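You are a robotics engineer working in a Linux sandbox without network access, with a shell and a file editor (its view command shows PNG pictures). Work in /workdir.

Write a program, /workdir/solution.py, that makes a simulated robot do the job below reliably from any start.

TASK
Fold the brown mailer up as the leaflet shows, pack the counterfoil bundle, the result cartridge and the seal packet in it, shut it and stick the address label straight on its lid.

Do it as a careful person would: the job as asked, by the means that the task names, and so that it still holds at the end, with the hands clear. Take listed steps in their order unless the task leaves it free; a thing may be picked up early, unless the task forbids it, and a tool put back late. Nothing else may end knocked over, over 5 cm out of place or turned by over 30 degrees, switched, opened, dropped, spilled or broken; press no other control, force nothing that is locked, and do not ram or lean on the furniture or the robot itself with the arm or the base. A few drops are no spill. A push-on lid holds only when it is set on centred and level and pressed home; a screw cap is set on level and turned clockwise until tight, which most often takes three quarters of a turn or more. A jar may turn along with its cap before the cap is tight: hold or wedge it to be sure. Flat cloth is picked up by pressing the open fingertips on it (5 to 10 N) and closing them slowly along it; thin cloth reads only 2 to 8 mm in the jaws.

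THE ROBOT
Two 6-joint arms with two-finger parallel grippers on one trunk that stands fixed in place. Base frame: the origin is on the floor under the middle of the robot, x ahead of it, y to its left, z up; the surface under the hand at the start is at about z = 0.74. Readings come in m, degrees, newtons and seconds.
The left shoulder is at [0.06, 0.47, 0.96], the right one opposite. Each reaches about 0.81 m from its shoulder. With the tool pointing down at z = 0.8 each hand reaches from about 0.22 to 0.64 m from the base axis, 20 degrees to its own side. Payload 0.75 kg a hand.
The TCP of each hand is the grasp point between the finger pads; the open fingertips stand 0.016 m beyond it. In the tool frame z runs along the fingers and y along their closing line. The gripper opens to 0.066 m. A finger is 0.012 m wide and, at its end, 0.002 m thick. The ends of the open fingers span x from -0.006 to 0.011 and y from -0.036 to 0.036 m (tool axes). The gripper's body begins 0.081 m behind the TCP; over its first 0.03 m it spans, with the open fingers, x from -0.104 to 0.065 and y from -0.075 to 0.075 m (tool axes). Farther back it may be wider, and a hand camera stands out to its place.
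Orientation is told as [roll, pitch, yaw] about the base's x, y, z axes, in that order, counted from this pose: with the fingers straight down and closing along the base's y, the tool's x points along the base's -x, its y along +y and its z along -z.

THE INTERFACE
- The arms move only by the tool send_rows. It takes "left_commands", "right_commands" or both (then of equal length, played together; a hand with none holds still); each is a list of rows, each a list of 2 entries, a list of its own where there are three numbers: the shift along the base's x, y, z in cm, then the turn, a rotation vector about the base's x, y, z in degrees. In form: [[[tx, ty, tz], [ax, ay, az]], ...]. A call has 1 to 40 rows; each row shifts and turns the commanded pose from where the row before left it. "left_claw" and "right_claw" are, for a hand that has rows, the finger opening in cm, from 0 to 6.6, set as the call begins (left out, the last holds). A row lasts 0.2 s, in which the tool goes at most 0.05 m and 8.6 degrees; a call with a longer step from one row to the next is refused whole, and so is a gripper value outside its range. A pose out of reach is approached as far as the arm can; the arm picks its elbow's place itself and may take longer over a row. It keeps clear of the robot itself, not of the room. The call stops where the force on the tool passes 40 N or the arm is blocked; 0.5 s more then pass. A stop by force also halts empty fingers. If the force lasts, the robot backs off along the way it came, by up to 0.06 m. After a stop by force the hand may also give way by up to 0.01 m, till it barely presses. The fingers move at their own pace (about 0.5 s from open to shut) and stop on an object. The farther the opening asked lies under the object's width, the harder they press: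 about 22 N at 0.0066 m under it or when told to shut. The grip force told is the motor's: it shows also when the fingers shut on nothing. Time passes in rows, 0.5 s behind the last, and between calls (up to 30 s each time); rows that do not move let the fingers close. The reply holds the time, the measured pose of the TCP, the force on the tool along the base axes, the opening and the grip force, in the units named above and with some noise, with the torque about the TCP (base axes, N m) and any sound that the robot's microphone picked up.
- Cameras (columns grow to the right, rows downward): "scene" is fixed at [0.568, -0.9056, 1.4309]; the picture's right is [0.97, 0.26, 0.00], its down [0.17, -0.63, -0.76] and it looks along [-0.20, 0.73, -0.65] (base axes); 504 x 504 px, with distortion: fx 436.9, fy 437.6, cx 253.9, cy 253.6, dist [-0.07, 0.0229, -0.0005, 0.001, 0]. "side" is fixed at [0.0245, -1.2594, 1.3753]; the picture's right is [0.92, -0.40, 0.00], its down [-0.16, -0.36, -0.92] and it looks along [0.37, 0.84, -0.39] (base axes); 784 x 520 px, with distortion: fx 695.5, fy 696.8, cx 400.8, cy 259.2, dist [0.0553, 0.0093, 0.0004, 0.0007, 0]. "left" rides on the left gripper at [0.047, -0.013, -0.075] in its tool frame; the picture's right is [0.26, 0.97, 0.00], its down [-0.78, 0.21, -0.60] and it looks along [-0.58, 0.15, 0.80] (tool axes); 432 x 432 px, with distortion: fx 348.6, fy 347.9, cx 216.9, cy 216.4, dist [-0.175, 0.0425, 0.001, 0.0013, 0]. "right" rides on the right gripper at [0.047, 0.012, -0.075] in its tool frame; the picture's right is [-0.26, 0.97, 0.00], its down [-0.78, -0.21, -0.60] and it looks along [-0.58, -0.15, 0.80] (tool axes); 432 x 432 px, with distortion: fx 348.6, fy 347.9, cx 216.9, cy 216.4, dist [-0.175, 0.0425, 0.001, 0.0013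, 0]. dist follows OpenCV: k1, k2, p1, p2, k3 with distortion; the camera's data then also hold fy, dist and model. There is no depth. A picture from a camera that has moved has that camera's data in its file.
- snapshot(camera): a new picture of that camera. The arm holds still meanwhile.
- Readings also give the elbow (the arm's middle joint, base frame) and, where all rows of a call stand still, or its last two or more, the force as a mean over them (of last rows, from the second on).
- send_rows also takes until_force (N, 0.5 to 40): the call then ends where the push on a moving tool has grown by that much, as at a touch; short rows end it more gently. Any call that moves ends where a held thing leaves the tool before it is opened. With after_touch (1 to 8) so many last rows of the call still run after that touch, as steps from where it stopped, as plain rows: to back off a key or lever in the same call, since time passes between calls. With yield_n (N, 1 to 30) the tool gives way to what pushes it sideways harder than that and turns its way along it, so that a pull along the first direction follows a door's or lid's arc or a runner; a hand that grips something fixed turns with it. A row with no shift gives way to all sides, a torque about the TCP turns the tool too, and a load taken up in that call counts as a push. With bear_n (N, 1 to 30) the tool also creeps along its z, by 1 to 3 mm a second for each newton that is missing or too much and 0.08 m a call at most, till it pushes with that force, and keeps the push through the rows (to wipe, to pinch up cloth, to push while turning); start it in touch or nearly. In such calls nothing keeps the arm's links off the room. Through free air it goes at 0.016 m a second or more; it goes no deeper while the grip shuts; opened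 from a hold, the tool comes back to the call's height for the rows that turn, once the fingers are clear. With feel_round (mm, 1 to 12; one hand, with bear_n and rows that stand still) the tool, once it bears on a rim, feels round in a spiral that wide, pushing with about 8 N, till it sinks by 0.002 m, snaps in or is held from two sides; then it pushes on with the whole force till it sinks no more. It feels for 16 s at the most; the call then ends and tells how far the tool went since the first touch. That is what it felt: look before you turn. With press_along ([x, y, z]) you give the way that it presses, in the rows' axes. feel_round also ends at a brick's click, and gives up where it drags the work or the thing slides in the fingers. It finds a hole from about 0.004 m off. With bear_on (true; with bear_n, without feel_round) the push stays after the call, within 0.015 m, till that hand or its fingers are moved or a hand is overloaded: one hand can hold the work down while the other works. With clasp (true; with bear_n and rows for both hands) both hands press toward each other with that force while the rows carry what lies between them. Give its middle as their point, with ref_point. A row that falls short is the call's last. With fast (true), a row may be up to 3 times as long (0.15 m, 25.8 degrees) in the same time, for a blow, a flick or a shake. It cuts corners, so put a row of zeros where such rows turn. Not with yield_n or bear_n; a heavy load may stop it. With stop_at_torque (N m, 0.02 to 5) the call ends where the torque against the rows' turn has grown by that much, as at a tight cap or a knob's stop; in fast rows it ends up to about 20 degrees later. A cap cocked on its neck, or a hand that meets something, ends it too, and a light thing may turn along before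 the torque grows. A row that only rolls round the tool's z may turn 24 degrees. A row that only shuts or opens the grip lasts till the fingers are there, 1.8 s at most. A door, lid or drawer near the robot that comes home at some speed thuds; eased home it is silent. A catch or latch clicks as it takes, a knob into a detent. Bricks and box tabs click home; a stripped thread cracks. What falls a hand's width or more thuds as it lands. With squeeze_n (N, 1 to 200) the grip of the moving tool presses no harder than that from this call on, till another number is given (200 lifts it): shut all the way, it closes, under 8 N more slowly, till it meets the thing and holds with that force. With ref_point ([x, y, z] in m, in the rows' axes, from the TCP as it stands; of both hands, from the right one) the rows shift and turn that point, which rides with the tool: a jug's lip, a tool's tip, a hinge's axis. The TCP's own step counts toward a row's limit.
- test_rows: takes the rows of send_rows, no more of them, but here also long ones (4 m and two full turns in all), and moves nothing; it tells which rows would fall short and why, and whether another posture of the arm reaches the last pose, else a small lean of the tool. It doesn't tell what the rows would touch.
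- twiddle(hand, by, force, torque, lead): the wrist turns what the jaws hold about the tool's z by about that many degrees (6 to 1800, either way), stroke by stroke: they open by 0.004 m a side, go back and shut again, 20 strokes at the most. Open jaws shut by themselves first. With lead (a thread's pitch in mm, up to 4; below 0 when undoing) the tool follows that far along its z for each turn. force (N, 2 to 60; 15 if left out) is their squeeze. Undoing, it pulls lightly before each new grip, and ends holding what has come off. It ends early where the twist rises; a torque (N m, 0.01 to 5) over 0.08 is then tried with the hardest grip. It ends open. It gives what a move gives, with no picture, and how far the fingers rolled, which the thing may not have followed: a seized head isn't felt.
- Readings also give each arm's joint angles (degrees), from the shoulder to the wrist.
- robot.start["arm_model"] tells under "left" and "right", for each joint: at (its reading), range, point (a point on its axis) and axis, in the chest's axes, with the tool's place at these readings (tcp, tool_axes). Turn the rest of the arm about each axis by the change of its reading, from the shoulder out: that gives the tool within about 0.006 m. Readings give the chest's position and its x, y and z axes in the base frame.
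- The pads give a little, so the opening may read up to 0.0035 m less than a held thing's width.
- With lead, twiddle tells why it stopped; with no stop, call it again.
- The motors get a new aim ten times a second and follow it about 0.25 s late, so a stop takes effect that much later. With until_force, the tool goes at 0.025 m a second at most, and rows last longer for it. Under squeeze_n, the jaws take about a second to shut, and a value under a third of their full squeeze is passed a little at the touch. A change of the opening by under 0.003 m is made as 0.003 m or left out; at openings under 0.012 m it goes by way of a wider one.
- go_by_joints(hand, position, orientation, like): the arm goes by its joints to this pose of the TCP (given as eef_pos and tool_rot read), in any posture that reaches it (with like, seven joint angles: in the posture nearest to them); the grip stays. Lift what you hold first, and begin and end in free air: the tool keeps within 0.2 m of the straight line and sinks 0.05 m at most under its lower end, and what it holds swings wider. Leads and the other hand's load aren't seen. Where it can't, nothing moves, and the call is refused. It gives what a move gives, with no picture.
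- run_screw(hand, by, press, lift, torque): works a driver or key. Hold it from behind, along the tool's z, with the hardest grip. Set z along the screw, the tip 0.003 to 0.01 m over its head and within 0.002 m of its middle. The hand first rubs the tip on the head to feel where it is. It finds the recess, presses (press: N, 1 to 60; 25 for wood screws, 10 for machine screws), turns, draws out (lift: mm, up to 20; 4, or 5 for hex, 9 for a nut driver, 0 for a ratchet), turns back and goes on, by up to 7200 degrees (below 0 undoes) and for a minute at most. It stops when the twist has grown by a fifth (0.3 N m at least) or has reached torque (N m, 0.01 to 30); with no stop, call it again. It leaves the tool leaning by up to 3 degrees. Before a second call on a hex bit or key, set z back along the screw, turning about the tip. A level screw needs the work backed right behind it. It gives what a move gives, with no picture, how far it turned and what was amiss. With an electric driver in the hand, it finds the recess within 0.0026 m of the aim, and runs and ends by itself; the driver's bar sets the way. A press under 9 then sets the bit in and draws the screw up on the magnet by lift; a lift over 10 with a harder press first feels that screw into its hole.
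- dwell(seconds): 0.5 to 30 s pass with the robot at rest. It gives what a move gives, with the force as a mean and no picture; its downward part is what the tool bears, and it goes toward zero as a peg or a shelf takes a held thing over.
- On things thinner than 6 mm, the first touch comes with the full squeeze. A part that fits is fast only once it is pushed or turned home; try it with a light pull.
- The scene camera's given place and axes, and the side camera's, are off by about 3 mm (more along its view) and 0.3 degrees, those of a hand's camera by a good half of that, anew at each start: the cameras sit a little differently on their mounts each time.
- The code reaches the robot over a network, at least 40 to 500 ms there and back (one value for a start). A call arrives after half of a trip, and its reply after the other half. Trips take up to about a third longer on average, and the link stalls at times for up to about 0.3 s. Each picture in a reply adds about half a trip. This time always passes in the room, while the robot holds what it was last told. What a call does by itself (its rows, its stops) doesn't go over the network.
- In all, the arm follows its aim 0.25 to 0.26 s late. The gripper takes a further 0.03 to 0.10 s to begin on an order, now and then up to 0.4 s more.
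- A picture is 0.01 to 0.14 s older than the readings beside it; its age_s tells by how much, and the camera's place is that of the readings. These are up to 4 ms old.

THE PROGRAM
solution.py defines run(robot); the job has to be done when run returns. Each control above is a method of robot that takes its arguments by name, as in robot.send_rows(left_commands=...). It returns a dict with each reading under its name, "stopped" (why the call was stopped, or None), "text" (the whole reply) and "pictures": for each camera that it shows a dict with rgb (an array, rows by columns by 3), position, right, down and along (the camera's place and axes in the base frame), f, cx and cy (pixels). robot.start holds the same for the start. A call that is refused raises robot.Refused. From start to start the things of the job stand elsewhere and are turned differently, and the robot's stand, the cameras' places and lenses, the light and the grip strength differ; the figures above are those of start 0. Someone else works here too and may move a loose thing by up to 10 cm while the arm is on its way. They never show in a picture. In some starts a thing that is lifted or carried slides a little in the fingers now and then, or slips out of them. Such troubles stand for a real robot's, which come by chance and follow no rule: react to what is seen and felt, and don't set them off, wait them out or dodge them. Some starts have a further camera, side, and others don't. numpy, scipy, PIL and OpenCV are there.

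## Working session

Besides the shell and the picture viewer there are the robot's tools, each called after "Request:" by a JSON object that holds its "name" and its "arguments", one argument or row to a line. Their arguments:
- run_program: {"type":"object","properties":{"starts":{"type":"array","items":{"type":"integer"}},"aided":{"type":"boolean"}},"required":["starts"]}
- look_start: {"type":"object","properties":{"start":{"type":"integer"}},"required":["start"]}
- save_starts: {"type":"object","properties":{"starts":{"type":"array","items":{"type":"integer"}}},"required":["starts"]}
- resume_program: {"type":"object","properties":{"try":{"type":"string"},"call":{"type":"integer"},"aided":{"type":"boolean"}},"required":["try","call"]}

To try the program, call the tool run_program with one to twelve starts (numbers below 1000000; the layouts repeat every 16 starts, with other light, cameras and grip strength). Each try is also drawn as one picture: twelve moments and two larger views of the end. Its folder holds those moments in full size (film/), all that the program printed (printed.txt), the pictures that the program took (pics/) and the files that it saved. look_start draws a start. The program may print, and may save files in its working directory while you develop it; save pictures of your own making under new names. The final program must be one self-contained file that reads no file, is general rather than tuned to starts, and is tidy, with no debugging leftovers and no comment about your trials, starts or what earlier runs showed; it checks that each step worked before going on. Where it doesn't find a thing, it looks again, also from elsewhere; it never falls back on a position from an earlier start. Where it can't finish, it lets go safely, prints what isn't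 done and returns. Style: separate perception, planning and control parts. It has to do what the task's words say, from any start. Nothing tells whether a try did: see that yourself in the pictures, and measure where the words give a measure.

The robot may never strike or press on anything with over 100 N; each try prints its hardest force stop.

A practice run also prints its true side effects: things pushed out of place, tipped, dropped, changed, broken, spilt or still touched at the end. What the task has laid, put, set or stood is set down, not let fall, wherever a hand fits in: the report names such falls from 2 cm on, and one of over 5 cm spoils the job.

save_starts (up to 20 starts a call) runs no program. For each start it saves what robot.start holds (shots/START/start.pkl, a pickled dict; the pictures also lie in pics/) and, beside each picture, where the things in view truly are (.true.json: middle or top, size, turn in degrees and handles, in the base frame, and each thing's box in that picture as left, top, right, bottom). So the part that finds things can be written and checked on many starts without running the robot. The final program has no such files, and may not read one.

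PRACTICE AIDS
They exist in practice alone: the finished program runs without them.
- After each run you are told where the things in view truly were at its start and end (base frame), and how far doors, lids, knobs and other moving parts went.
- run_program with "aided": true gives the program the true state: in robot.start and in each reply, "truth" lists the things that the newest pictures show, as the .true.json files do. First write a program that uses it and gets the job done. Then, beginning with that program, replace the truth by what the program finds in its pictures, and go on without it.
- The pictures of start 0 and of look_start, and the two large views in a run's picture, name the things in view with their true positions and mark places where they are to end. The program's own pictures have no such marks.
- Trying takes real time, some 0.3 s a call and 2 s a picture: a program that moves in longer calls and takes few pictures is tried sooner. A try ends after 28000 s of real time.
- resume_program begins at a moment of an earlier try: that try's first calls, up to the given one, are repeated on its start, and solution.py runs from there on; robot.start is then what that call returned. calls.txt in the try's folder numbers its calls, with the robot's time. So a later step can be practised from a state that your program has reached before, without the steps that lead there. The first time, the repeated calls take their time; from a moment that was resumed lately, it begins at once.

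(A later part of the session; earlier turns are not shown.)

```bash
cd /workdir && wc src/*.py && cat build res st
```

```text
# NOTES (working notes, not part of the solution)
Leaflet: 1 flat; 2 front+back walls up; 3 ears in; 4 outer side walls up; 5 inner walls rolled in (tabs click); 6 lid wings + tuck flap folded; 7 lid shut (wings+flap INSIDE); 8 label on lid, long side (75) across the lid depth, ~22 mm right of middle.
Mailer frame (truth yaw = direction of +x "right"; +y towards lid): base +-.088 x +-.0515; ears hinge x=+-.085; outer wall .088-.153; top .153-.160; inner .160-.2236;
back wall y .0515-.1165; lid .1165-.2163 (+-.077); tuck .2163-.274. card ~3mm. table z=.74
Items: bundle(pink) 85x45x16, cartridge(blue) 68x44x17, packet(green) 75x36x16; label 55x75 at z=.815 on feeder (120x118x75), overhanging to the robot side.
shots/0..15 = save_starts of all 16 layouts (all layouts now count as "shown"). start 13 has mailer yaw +43, others -120..-39. start 3, 15 are near (0.335,0,-90).
API: snapshot reply has only pictures/truth (no readings); send_rows reply has no pictures. run_program reply prints tail of stdout -> log to file instead.
  142   539  4401 src/0_head.py
  120   766  5608 src/1_model.py
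  266  1491 13028 src/2_see.py
  101   574  5319 src/3_track.py
  120   757  6463 src/3b_things.py
   58   355  2384 src/4_plan.py
  160  1067  8710 src/4b_bench.py
  231  1225 10983 src/5_control.py
  530  3042 26423 src/6_job.py
  102   485  5211 src/7_pack.py
  101   540  5038 src/8_label.py
   99   239  3392 src/9_run.py
 2030 11080 96960 total
#!/bin/bash
cd /workdir; if [ -z "$1" ]; then cat src/*.py > solution.py; else cat src/*.py dev/harness.py $(for a in "$@"; do echo dev/$a.py; done) > solution.py; fi; python3 -m py_compile solution.py
#!/bin/bash
# res RUN STAGE [x-file] : build a solution that resumes RUN at STAGE
cd /workdir; ./build ${3:-x4}; echo "run=practice(JOB,STAGES,'$1','$2')" >> solution.py; grep "== $2 at" runs/$1*/log.txt
#!/bin/bash
# st RUN from-stage [to-stage] : changed lines of these stages
awk "/== $2/,/== ${3:-zzz}/" /workdir/runs/$1*/log.txt | grep -v -e '| $' -e ' rise ' -e ' locate ' | sed -E 's/ top=([0-9.]+) d=([0-9.]+) w=.*/ t\1 d\2/; s/ LID=[0-9]+//' | cut -c1-${W:-140}
```

```bash
cd /workdir && cat src/6_job.py
```

```text
# --------------------------------------------------------------------------------------------
# The job
# --------------------------------------------------------------------------------------------

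WORK_PLACE = Pose.flat(0, 395, 0)
GENTLE_GRIP = 12
SURVEY_LOOKS = (((0, 12, 0), 330, 20, 400), ((0, 5, 35), 260, 150, 400), ((10, 10, 0), 90, 30, 400))
CALIBRATION_LOOKS = (((0, 0, 0), 120, 60, 270), ((40, 8, 0), 80, 0, 280),
                     ((15, 28, 0), 110, 0, 250), ((-10, 0, 90), 90, -20, 250),
                     ((10, -15, 180), 120, 60, 260))


class Worker:
    """Moves and looks, in the mailer's frame."""

    def __init__(self, robot):
        self.rig = Rig(robot)
        self.place, self.angles, self.locked = WORK_PLACE, dict.fromkeys(PANELS, 0), set()
        self.things, self.label, self.plan = dict.fromkeys(THINGS), None, None

    def move(self, paths, opening=None, **options):
        self.rig.move({hand: [aim.within(self.place) for aim in np.ravel(path)]
                       for hand, path in paths.items()}, opening, **options)

    def go(self, hand, path, opening=None, **options):
        self.move({hand: path}, opening, **options)

    def both(self, path_of, opening=None, **options):
        self.move({hand: path_of(hand) for hand in SIDE}, opening, **options)

    def travel(self, hand, path, opening=None):
        """Moves through free air, in the bench frame; by the joints where no straight way leads."""
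        arm = self.rig.arms[hand]
        for goal in path:
            straight = arm.trouble([arm.aim, goal]) < np.inf and abs(arm.reach(goal) - arm.aim_q)[3] < 100
            self.rig.move({hand: goal if straight else arm.way_by_joints(goal)}, opening,
                          rest=int(goal is path[-1]))

    def insist(self, step, *arguments, tries=3):
        for _ in range(tries):
            try:
                if step(*arguments):
                    return
            except Stopped:
                self.withdraw()
        raise Failure(f'"{step.__name__.replace("_", " ")}" did not work in {tries} tries')

    def withdraw(self):
        """Lets go with both hands and lifts them clear, as far as they are free to move."""
        for hand, arm in self.rig.arms.items():
            with suppress(Failure):
                self.go(hand, self.aim(hand).shifted(ZERO), min(FULL_OPENING, arm.opening + 14), squeeze_n=200)
        for hand in SIDE:
            aim = self.aim(hand)
            with suppress(Failure):
                if aim.p[2] < 135:
                    self.go(hand, aim.shifted(-(90 if aim.R[2, 2] > -.4 else 20) * aim.R[:, 2]), step=15)
        for hand in (*SIDE, *SIDE):
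            with suppress(Failure):
                self.go(hand, self.above(hand), step=15)
                self.rig.anchor(hand)
                self.stand_by(hand)

    @property
    def nearer_hand(self):
        return 'right' if self.place.p[0] > -10 else 'left'

    def obstacles(self):
        feeder = self.label.outer(at_height(np.vstack([rim_of(FEEDER), LABEL]), 0))
        return np.vstack([PLATFORM, feeder, mailer_rims(self.angles, self.place)])

    def aim(self, hand):
        return self.rig.arms[hand].aim.within(self.place.inverse())

    def tips(self, hand):
        return self.place.inner(self.rig.arms[hand].tips.p)

    def lag(self, hand):
        """How far the fingertips are from their aim."""
        return self.tips(hand) - self.aim(hand).p

    def finger(self, hand, side):
        """Where one fingertip is, the one toward side."""
        across = self.aim(hand).R[:, 1]
        return self.tips(hand) + across * np.sign(across @ side) * self.rig.arms[hand].opening / 2

    def above(self, hand, height=125):
        arm = self.rig.arms[hand]
        return arm.lifted(arm.aim, height).within(self.place.inverse())

    def rise(self):
        self.both(lambda hand: [self.aim(hand).shifted(2 * Z), self.above(hand)])

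    def way_off(self, hand, shift=110 * Z):
        return [self.aim(hand).shifted(part) for part in (2 * Z, 12 * Z, shift)]

    def creep(self, hand, way, distance):
        """Pushes harder bit by bit, till the fingertips have gone so far; then eases a little."""
        def push(force):
            aim = self.aim(hand)
            self.go(hand, aim.shifted(ZERO, aim.push + force * way))

        way, start = np.sign(distance) * unit(way), self.tips(hand)
        for _ in range(16):
            missing = abs(distance) - (self.tips(hand) - start) @ way
            if missing < .8:
                break
            push(np.clip(missing / 4, .7, 1.8))
        push(-1)

    def look_round(self, looks):
        views = []
        for angles, x, y, distance in looks:
            self.both(lambda hand: looking_at(hand, vec(SIDE[hand] * x, y, 0),
                                              hand_axes(hand, *angles), distance),
                      FULL_OPENING, rest=1)
            views += [self.rig.view(hand) for hand in SIDE]
        return views

    def lookout(self, hand, spin=90):
        if self.angles['back wall'] > 30:
            return looking_at(hand, vec(75 * SIDE[hand], 10, 60), hand_axes(hand, 28, 0, spin), 300)
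        look = looking_at(hand, vec(125 * SIDE[hand], 40, 0), hand_axes(hand, 8, 0, spin), 290)
        inward = np.clip(self.place.p[0], -60, 60) - self.place.p[0]
        return look.shifted(inward * X).within(Pose(ZERO, self.place.R.T))

    def stand_by(self, hand):
        if norm(self.aim(hand).change_to(self.lookout(hand))) > 25:
            self.travel(hand, [aim.within(self.place) for aim in (self.above(hand), self.lookout(hand))])

    def aside(self, hand):
        return Aim((170 * SIDE[hand], -30, 130), hand_axes(hand, 10, -3, 170))

    def locate(self, hands=tuple(SIDE), unsure=()):
        """Sees where the mailer is and how it is folded, with hands that are clear of it."""
        doubts = {name: 3 for name in PANELS if abs(self.angles[name]) > 2 and name not in self.locked}
        doubts.update(dict.fromkeys(unsure, 25))
        views = []
        for spin, shift in ((90, ZERO), (50, 70 * Z), (130, 70 * Z)):
            self.move({hand: self.lookout(hand, spin).shifted(shift) for hand in hands}, FULL_OPENING, rest=1)
            for hand in hands:
                if norm(self.lag(hand)) > 6:
                    self.rig.anchor(hand)
            views += [self.rig.view(hand) for hand in hands]
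            fit = MailerFit(views, self.place, self.angles, doubts)
            if fit.near().agreement > .62 or fit.far().agreement > .62:
                self.place, self.angles = fit.place, fit.angles
                return fit
        raise Failure('the mailer is lost from sight')


class Folder(Worker):
    """Folds the flat blank into an open box."""

    def slide_to(self, goal, tolerance=7):
        """Slides the blank over the bench under the fingertips of both hands."""
        for _ in range(6):
            self.rise()
            self.locate()
            if norm(goal.p - self.place.p) < tolerance and abs(wrapped(goal.yaw - self.place.yaw)) < tolerance / 3:
                return
            spots = LID_SPOTS if self.locked else SLIDE_SPOTS
            paths = {hand: best_drag(arm, spots, self.place, goal) for hand, arm in self.rig.arms.items()}
            self.rig.move({hand: path[:2] for hand, path in paths.items()}, 12)
            self.rig.move({hand: path[2] for hand, path in paths.items()}, step=4)
            self.rig.move({hand: path[3:] for hand, path in paths.items()}, step=8, twist=4)
        raise Failure('the blank does not slide to the work place')

    def hold_base(self, hand, x, y, opening=50, tilt=15):
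        """Pins the base to the bench with one hand, the other standing by."""
        self.rise()
        self.locate()
        spot = Aim((x * SIDE[hand], y, 5), hand_axes(hand, tilt, 0, -90))
        self.go(hand, [spot.shifted(115 * Z), spot.shifted(7 * Z)], opening)
        self.go(hand, spot.shifted(ZERO, -13 * Z), step=3)

    def lift_edge(self, hand, hinge, out, axes, length, force, angles):
        """Raises the free edge of a flat flap by pushing on it, so that a gap stays under it."""
        def at(x, z, push=ZERO):
            return finger_at(hinge + x * out + z * Z, axes, out, FULL_OPENING, push)

        self.go(hand, at(length + 8, 100), FULL_OPENING)
        lift = np.interp(force, (12, 23), (1.5, 8))
        for angle in angles:
            holder = self.aim(OTHER[hand])
            braced = holder.shifted(ZERO, holder.push + (force - 12) * (out - .5 * Z))
            self.go(hand, at(length + 8, 12))
            self.go(hand, at(length + 5, -2, -3 * Z), step=4)
            floor = self.lag(hand)[2] - 2
            self.move({hand: at(length - 2, floor, -force * out - 3 * Z), OTHER[hand]: braced},
                      step=3)
            floor, slack = floor + self.lag(hand)[2], self.lag(hand) @ out - 2
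            path = []
            for a in (0, 1.5, 3, *np.linspace(5, angle, 12)):
                c, n = cos_sin(a)
                push = -force * (c * out + n * Z) + min(a / 15, 1) * lift * (c * Z - n * out)
                path.append(at(length * c + slack, floor + length * n, push))
            self.go(hand, path, step=5)
            self.move({hand: at(length + 10, floor + length * cos_sin(angle)[1] + 8),
                       OTHER[hand]: holder})

    def raise_front(self):
        """Bends the front wall far over and keeps it so, till its crease has set upright."""
        hand = 'left' if self.place.p[0] > -30 else 'right'
        hinge = vec(45 * SIDE[hand], -51.5, 0)

        def at(x, z, push=ZERO, part=0, opening=FULL_OPENING):
            axes = hand_axes(hand, 12 * part, -17 - 20 * part, 90)
            return finger_at(hinge - x * Y + z * Z, axes, -Y, opening, push)

        def under(a, force, opening=36):
            c, n = cos_sin(a)
            x, z = 65 * cos_sin(a) + 1.5 * cos_sin(a - 90) - 8 * cos_sin(max(a, 65))
            return at(x, max(0, z + 1.5), 3 * (c * Y - n * Z) + force * (c * Z + n * Y),
                      np.interp(a, (40, 130), (0, 1)), opening)

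        def wall():
            _, y, z = self.finger(hand, -Y) - hinge
            return angle_of(-y, z - 1.5) + 1.5

        self.hold_base(OTHER[hand], 20, 58, 60, 20)
        for _ in range(4):
            if self.angles['front wall'] < 8:
                self.lift_edge(hand, hinge, -Y, hand_axes(hand, 0, -16, 90), 65, 23, (30, 34))
                self.locate([hand], ['front wall'])
        self.go(hand, [at(90, 100), at(76, 20), at(74, 1)], FULL_OPENING)
        self.go(hand, [under(a, a / 11, FULL_OPENING) for a in (7, 14, 21, 28, *range(35, 86, 10))], step=6)
        self.go(hand, under(85, 8), 36, step=8)
        self.go(hand, [under(a, a / 11) for a in range(95, 136, 10)], step=6)
        for force in (15, 16, 17, 18, 19, 20, 21):
            if wall() < 146:
                self.go(hand, under(wall(), force), rest=2)
        self.rig.wait(30)
        self.go(hand, [under(a, max(0, a - 90) / 4) for a in range(135, 60, -10)], step=10)
        self.rise()
        self.angles['front wall'] = 88
        self.locate(unsure=['front wall', 'left front ear', 'right front ear'])
        return self.angles['front wall'] > 85

    def fold_front_ear(self, hand):
        """Sweeps an ear of the upright front wall round and squeezes it onto the wall."""
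        s = SIDE[hand]

        def near(x, y, opening):
            return finger_at(vec(s * (85 + x), y - 51.5, 16), hand_axes(hand, 10, -10, 90), -Y, opening)

        def far(x, y, opening=FULL_OPENING):
            return finger_at(vec(s * (85 + x), y - 51.5, 28), hand_axes(hand, 16, 0, 90), Y, opening)

        self.hold_base(OTHER[hand], 30, 45)
        self.go(hand, [near(44, -38, 60).shifted(90 * Z), near(44, -38, 60)], 60)
        self.go(hand, [near(44, 0, 60), near(40, 18, 60)], step=8)
        self.go(hand, [near(30, 32, 20), near(15, 40, 20)], 20, step=8)
        self.go(hand, [near(64, 30, 20), far(62, 5, 20)], step=15)
        self.go(hand, far(42, 5), FULL_OPENING)
        self.go(hand, [far(35, 16), far(22, 25), far(7, 30), far(-5, 34)], step=8)
        self.go(hand, far(-16, 29, 36), 36, step=8)
        self.go(hand, far(-24, 19, 23), 23, step=8)
        self.go(hand, far(-28, 7, 9), 0, rest=3)
        caught = self.rig.arms[hand].opening > 4
        self.go(hand, far(-28, 46), FULL_OPENING)
        self.go(hand, [far(-33, 56), far(-35, 56).shifted(27 * Z)], step=10)
        self.go(hand, [far(-33, y, 30).shifted(27 * Z) for y in (22, 36, 36, 18)], 30, step=8)
        self.go(hand, self.above(hand), step=15)
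        self.angles[f'{hand} front ear'] = 90
        self.locate([hand])
        return caught

    def bend_ear(self, hand, hinge):
        """Gets a finger under a lifted ear and bends it right over, so that it stays upright."""
        out, axes = SIDE[hand] * X, hand_axes(hand, 25)

        def at(x, z, push=ZERO):
            return finger_at(hinge + x * out + z * Z, axes, out, FULL_OPENING, push)

        def under(a, force=0):
            depth = np.interp(a, (10, 90), (7, 12))
            x, z = 48 * cos_sin(a) + 1.5 * cos_sin(a - 90) - depth * cos_sin(max(a, 65))
            return at(x, max(0, z + 1.5), -force * max(cos_sin(a)[0], 0) * out)

        self.go(hand, [at(58, 12), at(56, -1, -Z)]
                + [under(a, 3) for a in (7, 18, 28, 40, 55, 70, 85)], step=6)
        self.go(hand, [under(a) for a in np.linspace(97, 176, 8)], step=12)
        self.go(hand, [under(a) for a in np.linspace(161, 65, 6)], step=20)
        self.go(hand, self.way_off(hand, 10 * out + 50 * Z))

    def fold_back_ear(self, hand):
        hinge, ear = vec(85 * SIDE[hand], 74, 0), f'{hand} back ear'
        beside_ear = self.angles[f'{OTHER[hand]} back ear'] > 0
        self.hold_base(OTHER[hand], 70, *((4, 42) if beside_ear else (20, 50)))
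        self.lift_edge(hand, hinge, SIDE[hand] * X, hand_axes(hand, 16), 48, 12, [33])
        self.bend_ear(hand, hinge)
        self.angles[ear] = 89
        self.locate([hand], [ear])
        upright = self.angles[ear] > 25
        self.angles[ear] = 89 * upright
        return upright

    def loosen_side(self, hand):
        """Bends a side's walls up a little, so that a finger fits under them later."""
        out, axes = SIDE[hand] * X, hand_axes(hand, 25)

        def at(x, z, push=ZERO):
            return finger_at(x * out + (0, -10, max(z, -1)), axes, out, FULL_OPENING, push)

        def under(a, push=ZERO):
            return at(*side_wall_point(a, .8 * a) - 9 * cos_sin(max(65, 1.8 * a)), push)

        if not self.aim(OTHER[hand]).push.any():
            self.hold_base(OTHER[hand], 30, 45)
        self.lift_edge(hand, 138.5 * out - 10 * Y, out, hand_axes(hand, 16), 85, 12, [29])
        self.go(hand, [at(233, 12), at(230, -1)]
                + [under(a, -2 * out) for a in (2, *np.linspace(5, 55, 8))], step=8)
        self.go(hand, [under(45), under(35), at(235, 70), at(235, 130)])
        self.angles.update(zip(side_panels(hand), (20, 7, 5)))
        self.locate([hand], side_panels(hand)[:1])
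        return self.angles[f'{hand} outer wall'] > 10

    def raise_back(self):
        """Turns the back wall up by its pinched ears. The left hand ends holding it upright."""
        def low(hand, wall, lean, force=0):
            return Aim(ear_point(hand, wall, 40, 12), hand_axes(hand, 0, lean, 180), -force * Z)

        def high(wall, lean, force=0):
            return Aim(ear_point('left', wall, 30, 44), hand_axes('left', 0, lean, 180), -force * Z)

        self.rise()
        self.locate()
        self.both(lambda hand: Aim((140 * SIDE[hand], 20, 140), hand_axes(hand, 0, 0, 180)))
        self.both(lambda hand: [low(hand, 0, 10).shifted(70 * Z), low(hand, 0, 10)], 26)
        self.rig.grip(SIDE, 0)
        self.both(lambda hand: [low(hand, wall, 10 - .97 * wall, 2 + wall / 7)
                                for wall in range(5, 46, 5)], step=3, twist=3)
        self.move({'left': low('left', 45, -33), 'right': low('right', 45, -33, 13)})
        self.rig.grip(['left'], 16)
        self.go('left', high(45, 10), step=10)
        self.rig.grip(['left'], 0)
        for wall, lean in ((53, -24), (61, -13), (70, -4)):
            self.move({'left': high(wall, 55 - wall, wall / 3 - 12), 'right': low('right', wall, lean, 13)},
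                      step=3, twist=3)
        self.move({'left': high(70, -15, 16), 'right': low('right', 70, -4)})
        self.rig.grip(['right'], 16)
        self.go('right', self.way_off('right', vec(0, -5, 70)) + [Aim((170, -20, 130), hand_axes('right', 10, -3, 170))])
        self.go('left', [high(79, -21, 16), high(88, -26, 16)], step=3, twist=3)
        self.angles['back wall'] = 82
        for unsure in (['back wall'], (), (), ()):
            self.locate(['right'], unsure)
            if abs(87 - self.angles['back wall']) < 1.7:
                return True
            self.creep('left', vec(0, -.35, -1), .8 * (87 - self.angles['back wall']))
            self.angles['back wall'] = 87
        return False

    def turned_to_reach(self, hand, aim_for):
        """The aim with the camera as far round toward the lid as the wrist allows."""
        for spin in range(180, 100, -2):
            q = self.rig.arms[hand].posture(aim_for(spin).within(self.place))
            if q is not None and -167 < q[5] < 100:
                break
        return aim_for(spin)

    def roll_side(self, hand):
        """Pushes an outer wall up, rolls the inner wall over the ears and seats its tab."""
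        s, y = SIDE[hand], -10

        def inner_finger(x, z, tilt, opening):
            return self.turned_to_reach(hand, lambda spin: finger_at(
                vec(s * x, y, z), hand_axes(hand, tilt, -3, spin), -s * X, opening))

        def poke(wall):
            knee = max(15, .3 * wall)
            x, z = side_wall_point(wall, knee) - 13 * cos_sin(max(84, wall + knee))
            return inner_finger(x + 2.5, z, 30, 16)

        self.go(hand, [inner_finger(235, 130, 30, 16), inner_finger(235, 50, 30, 16), poke(20)], 16)
        self.go(hand, [poke(wall) for wall in (30, 40, 50, 60, 70, 80, 88)], step=12)
        self.go(hand, inner_finger(*side_wall_point(89, 34, 24) + (2.5, 0), 30, 16), step=8)
        for knee, along, tilt, slack in ((55, 28, 30, 4), (70, 33, 30, 3), (90, 40, 30, 2), (105, 45, 26, 1),
                                         (120, 47, 21, 0), (135, 47, 16, 0), (147, 46, 11, 0), (158, 45, 7, 0)):
            x, z = side_wall_point(90, knee, along)
            opening = min(FULL_OPENING, (89.5 + slack - x) / cos_sin(tilt)[0])
            self.go(hand, inner_finger(x, z, tilt, opening), opening, step=6)

    def seat_tab(self, hand):
        """Squeezes a rolled side slowly, bearing down till its tab finds the slot, and presses that home."""
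        def astride(x, z, force=0):
            return Aim((SIDE[hand] * x, -10, z), hand_axes(hand, 0, -3, 180), -force * Z)

        def follow():
            self.place *= Pose((self.tips(hand)[0] - 85 * SIDE[hand]) * X)

        self.rig.clicked = False
        self.go(hand, astride(76, 22), 29, step=5)
        self.go(hand, astride(73, 10), 35, step=5)
        self.go(hand, astride(80, 10), 0, rest=2)
        follow()
        self.go(hand, astride(85, 15), 14)
        for squeeze in (3, 5, 7, 9, 11, 14, 18, 5):
            if not self.rig.clicked:
                self.go(hand, astride(85, 13, min(2 * squeeze, 9 + squeeze / 3)), 0, rest=3, squeeze_n=squeeze)
        follow()
        self.go(hand, astride(85, 7), 16, squeeze_n=200)
        self.go(hand, [astride(85, 60), astride(85, 84).shifted(-8 * Y)], 20)
        self.go(hand, astride(83.5, 84).shifted(-8 * Y), 0)
        self.go(hand, [astride(83.5, z).shifted(-8 * Y, -force * Z) for z, force in ((74, 0), (69, 3), (68, 11))],
                step=2.5, rest=3)
        self.go(hand, self.way_off(hand, vec(0, -10, 40)))
        self.angles.update(zip(side_panels(hand), (90, 94, 85.5)))
        self.locked.update(side_panels(hand), [f'{hand} front ear', f'{hand} back ear'])
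        return self.rig.clicked

    def hold_wall(self, hand, y, z=48):
        """Grips a finished side wall from above and bears down on it."""
        spot = Aim((84.5 * SIDE[hand], y, z), hand_axes(hand, 0, -27, 180))
        self.go(hand, [self.above(hand), spot.shifted(vec(0, -15, 45)), spot], 28)
        self.rig.grip([hand], 0)
        self.go(hand, spot.shifted(ZERO, -10 * Z))

    def let_go(self, hand):
        self.go(hand, self.aim(hand).shifted(ZERO))
        self.rig.grip([hand], 26)
        self.go(hand, [self.aim(hand).shifted(vec(0, -10, 60)), self.aside(hand)])

    def beside_lid(self, hand, x, y, z, tilt, opening):
        """The aim with the near finger so far out from a wing's hinge and before the lid's middle."""
        upright = panel_poses(self.angles)['lid'] * panel_poses({'back wall': 90})['lid'].inverse()
        return finger_at(vec(SIDE[hand] * (77 + x), 51.5 - y, z), hand_axes(hand, tilt, 0, 90), -Y,
                         opening).within(upright)

    def hold_lid(self, hand):
        """Grips the upright lid from the side, over its flat wing."""
        self.go(hand, [self.beside_lid(hand, x, 15, 120, tilt, 30)
                       for x, tilt in ((100, 70), (70, 70), (30, 72), (-16, 80))], 30)
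        self.rig.grip([hand], 0)
        self.go(hand, self.aim(hand).shifted(ZERO, -8 * Z))

    def bend_tuck(self, hand, most):
        """Bends the tuck flap over the held lid, far enough to stay part way."""
        def behind(angle, gap=0, force=0):
            flap = panel_poses({**self.angles, 'tuck flap': angle})['tuck flap']
            return finger_at(flap.outer((-30 * SIDE[hand], 263, -1.5 - gap)), hand_axes(hand, 25, 0, 90), Y,
                             FULL_OPENING, force * flap.R[:, 2])

        start = behind(self.angles['tuck flap'], 12)
        self.go(hand, [self.above(hand, 250), start.shifted(40 * Z), start])
        self.go(hand, [behind(a, 0, 4) for a in np.linspace(self.angles['tuck flap'], most, 9)], step=7)
        self.go(hand, [behind(a, 3) for a in np.linspace(most - 12, 45, 4)]
                + [start.shifted(vec(0, -30, 25)), self.lookout(hand).shifted(110 * Z)], step=15)

    def fold_wing(self, hand):
        """Sweeps a wing round and squeezes it onto the lid."""
        def at(x, y, opening=46):
            return self.beside_lid(hand, x, y, 120, 70, opening)

        self.go(hand, [at(100, -22), at(75, -22), at(46, -22)], 46)
        self.go(hand, [at(*r * cos_sin(a) + 2.5 * cos_sin(a - 90))
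                       for a, r in ((0, 47), (20, 47), (40, 45), (60, 42), (80, 39), (100, 38), (120, 39), (135, 40))], step=6)
        self.go(hand, at(-33, 18, 22), 22)
        self.go(hand, at(-38, 7, 9), 0, rest=2)
        self.go(hand, self.aim(hand).shifted(ZERO, -6 * Z))

    def free_wings(self):
        def at(hand, x, y, opening):
            return self.beside_lid(hand, x, y, 120, 70, opening)

        self.both(lambda hand: at(hand, -38, 7, 9))
        self.both(lambda hand: at(hand, -30, 26, 34), 34)
        self.both(lambda hand: [at(hand, x, y, 50) for x, y in ((-14, 38), (20, 40), (90, 40))], 50, step=10)

    def fold_lid_flaps(self, first):
        second = OTHER[first]
        self.hold_lid(second)
        self.locate([first], ['lid'])
        self.bend_tuck(first, 106)
        self.angles['tuck flap'] = 55
        self.locate([first], ['tuck flap', 'lid'])
        self.fold_wing(first)
        self.go(second, self.aim(second).shifted(ZERO))
        self.rig.grip([second], 30)
        self.go(second, [self.beside_lid(second, x, 15, 120, 71, 30) for x in (30, 80)])
        self.angles[f'{first} lid wing'] = 172
        self.locate([second], ['lid'])
        self.fold_wing(second)
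        self.rig.wait(1)
        self.free_wings()
        self.angles.update({'left lid wing': 92, 'right lid wing': 92})
        self.locate(unsure=['lid', 'left lid wing', 'right lid wing'])

    def bear_on_wall(self, hand):
        """Holds the box down by the top of a side wall, clear of the lid."""
        s = SIDE[hand]
        spot = Aim((81.5 * s, -2, 72), hand_axes(hand, 62, 0, 90))
        self.go(hand, [spot.shifted(vec(60 * s, 0, 25)), spot.shifted(vec(3 * s, 0, 8))], 56)
        self.go(hand, spot.shifted(ZERO, vec(-1.5 * s, 0, -10)), step=3)

    def tuck_in(self, hand):
        """Brings the lid down by the fold of its tuck flap, which is bent to pass the front wall."""
        def over_fold(lid, bend, lean):
            poses = panel_poses({'back wall': 90, 'lid': lid, 'tuck flap': bend})
            axes = hand_axes(hand, 22, lean, 90)
            near, across = poses['tuck flap'].outer((5 * SIDE[hand], 252, -1.5)), turn(-lean * X) @ Y
            opening = -(poses['lid'].inner(near)[2] + 1.5) / (across @ poses['lid'].R[:, 2])
            return finger_at(near, axes, -Y, opening, -4 * Z), opening

        self.bear_on_wall(OTHER[hand])
        self.locate([hand], ['lid'])
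        lid = self.angles['back wall'] + self.angles['lid'] - 90
        start = over_fold(lid, 110, 3)[0].shifted(6 * Y)
        self.go(hand, [self.above(hand, 235), start.shifted(vec(100 * SIDE[hand], 0, 80)), start.shifted(70 * Z)], 52)
        self.go(hand, start, step=8)
        for pose in ((lid + 3, 112, 1), (22, 112, -8), (38, 115, -16), (50, 118, -22), (58, 117, -25), (68, 106, -28)):
            self.go(hand, *over_fold(*pose), step=4)
        self.rig.grip([hand], 58)
        self.go(hand, self.aim(hand).shifted(vec(0, -25, 60)), step=10)
        self.angles.update({'lid': 68, 'tuck flap': 100})
        self.locate([hand], ['lid', 'tuck flap'])

    def press_lid(self, hand):
        def on_lid(lid, gap=0, force=0):
            pose = panel_poses({'back wall': 90, 'lid': lid})['lid']
            return Aim(pose.outer((0, 196, -1.5 - gap)), hand_axes(hand, 0, -10, 180), -force * Z)

        lid = self.angles['back wall'] + self.angles['lid'] - 90
        self.go(OTHER[hand], self.way_off(OTHER[hand], vec(-80 * SIDE[hand], 0, 40)))
        self.go(hand, [on_lid(lid, 12).shifted(vec(100 * SIDE[hand], 0, 40)), on_lid(lid, 12)], 50)
        self.go(hand, [on_lid(lid), on_lid(lid + 3, 0, 6), on_lid(90, 0, 12)], step=4, rest=2)
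        self.go(hand, self.way_off(hand, 70 * Z))
        self.angles.update({'lid': 90, 'tuck flap': 90})
        self.locate(unsure=['lid'])
```

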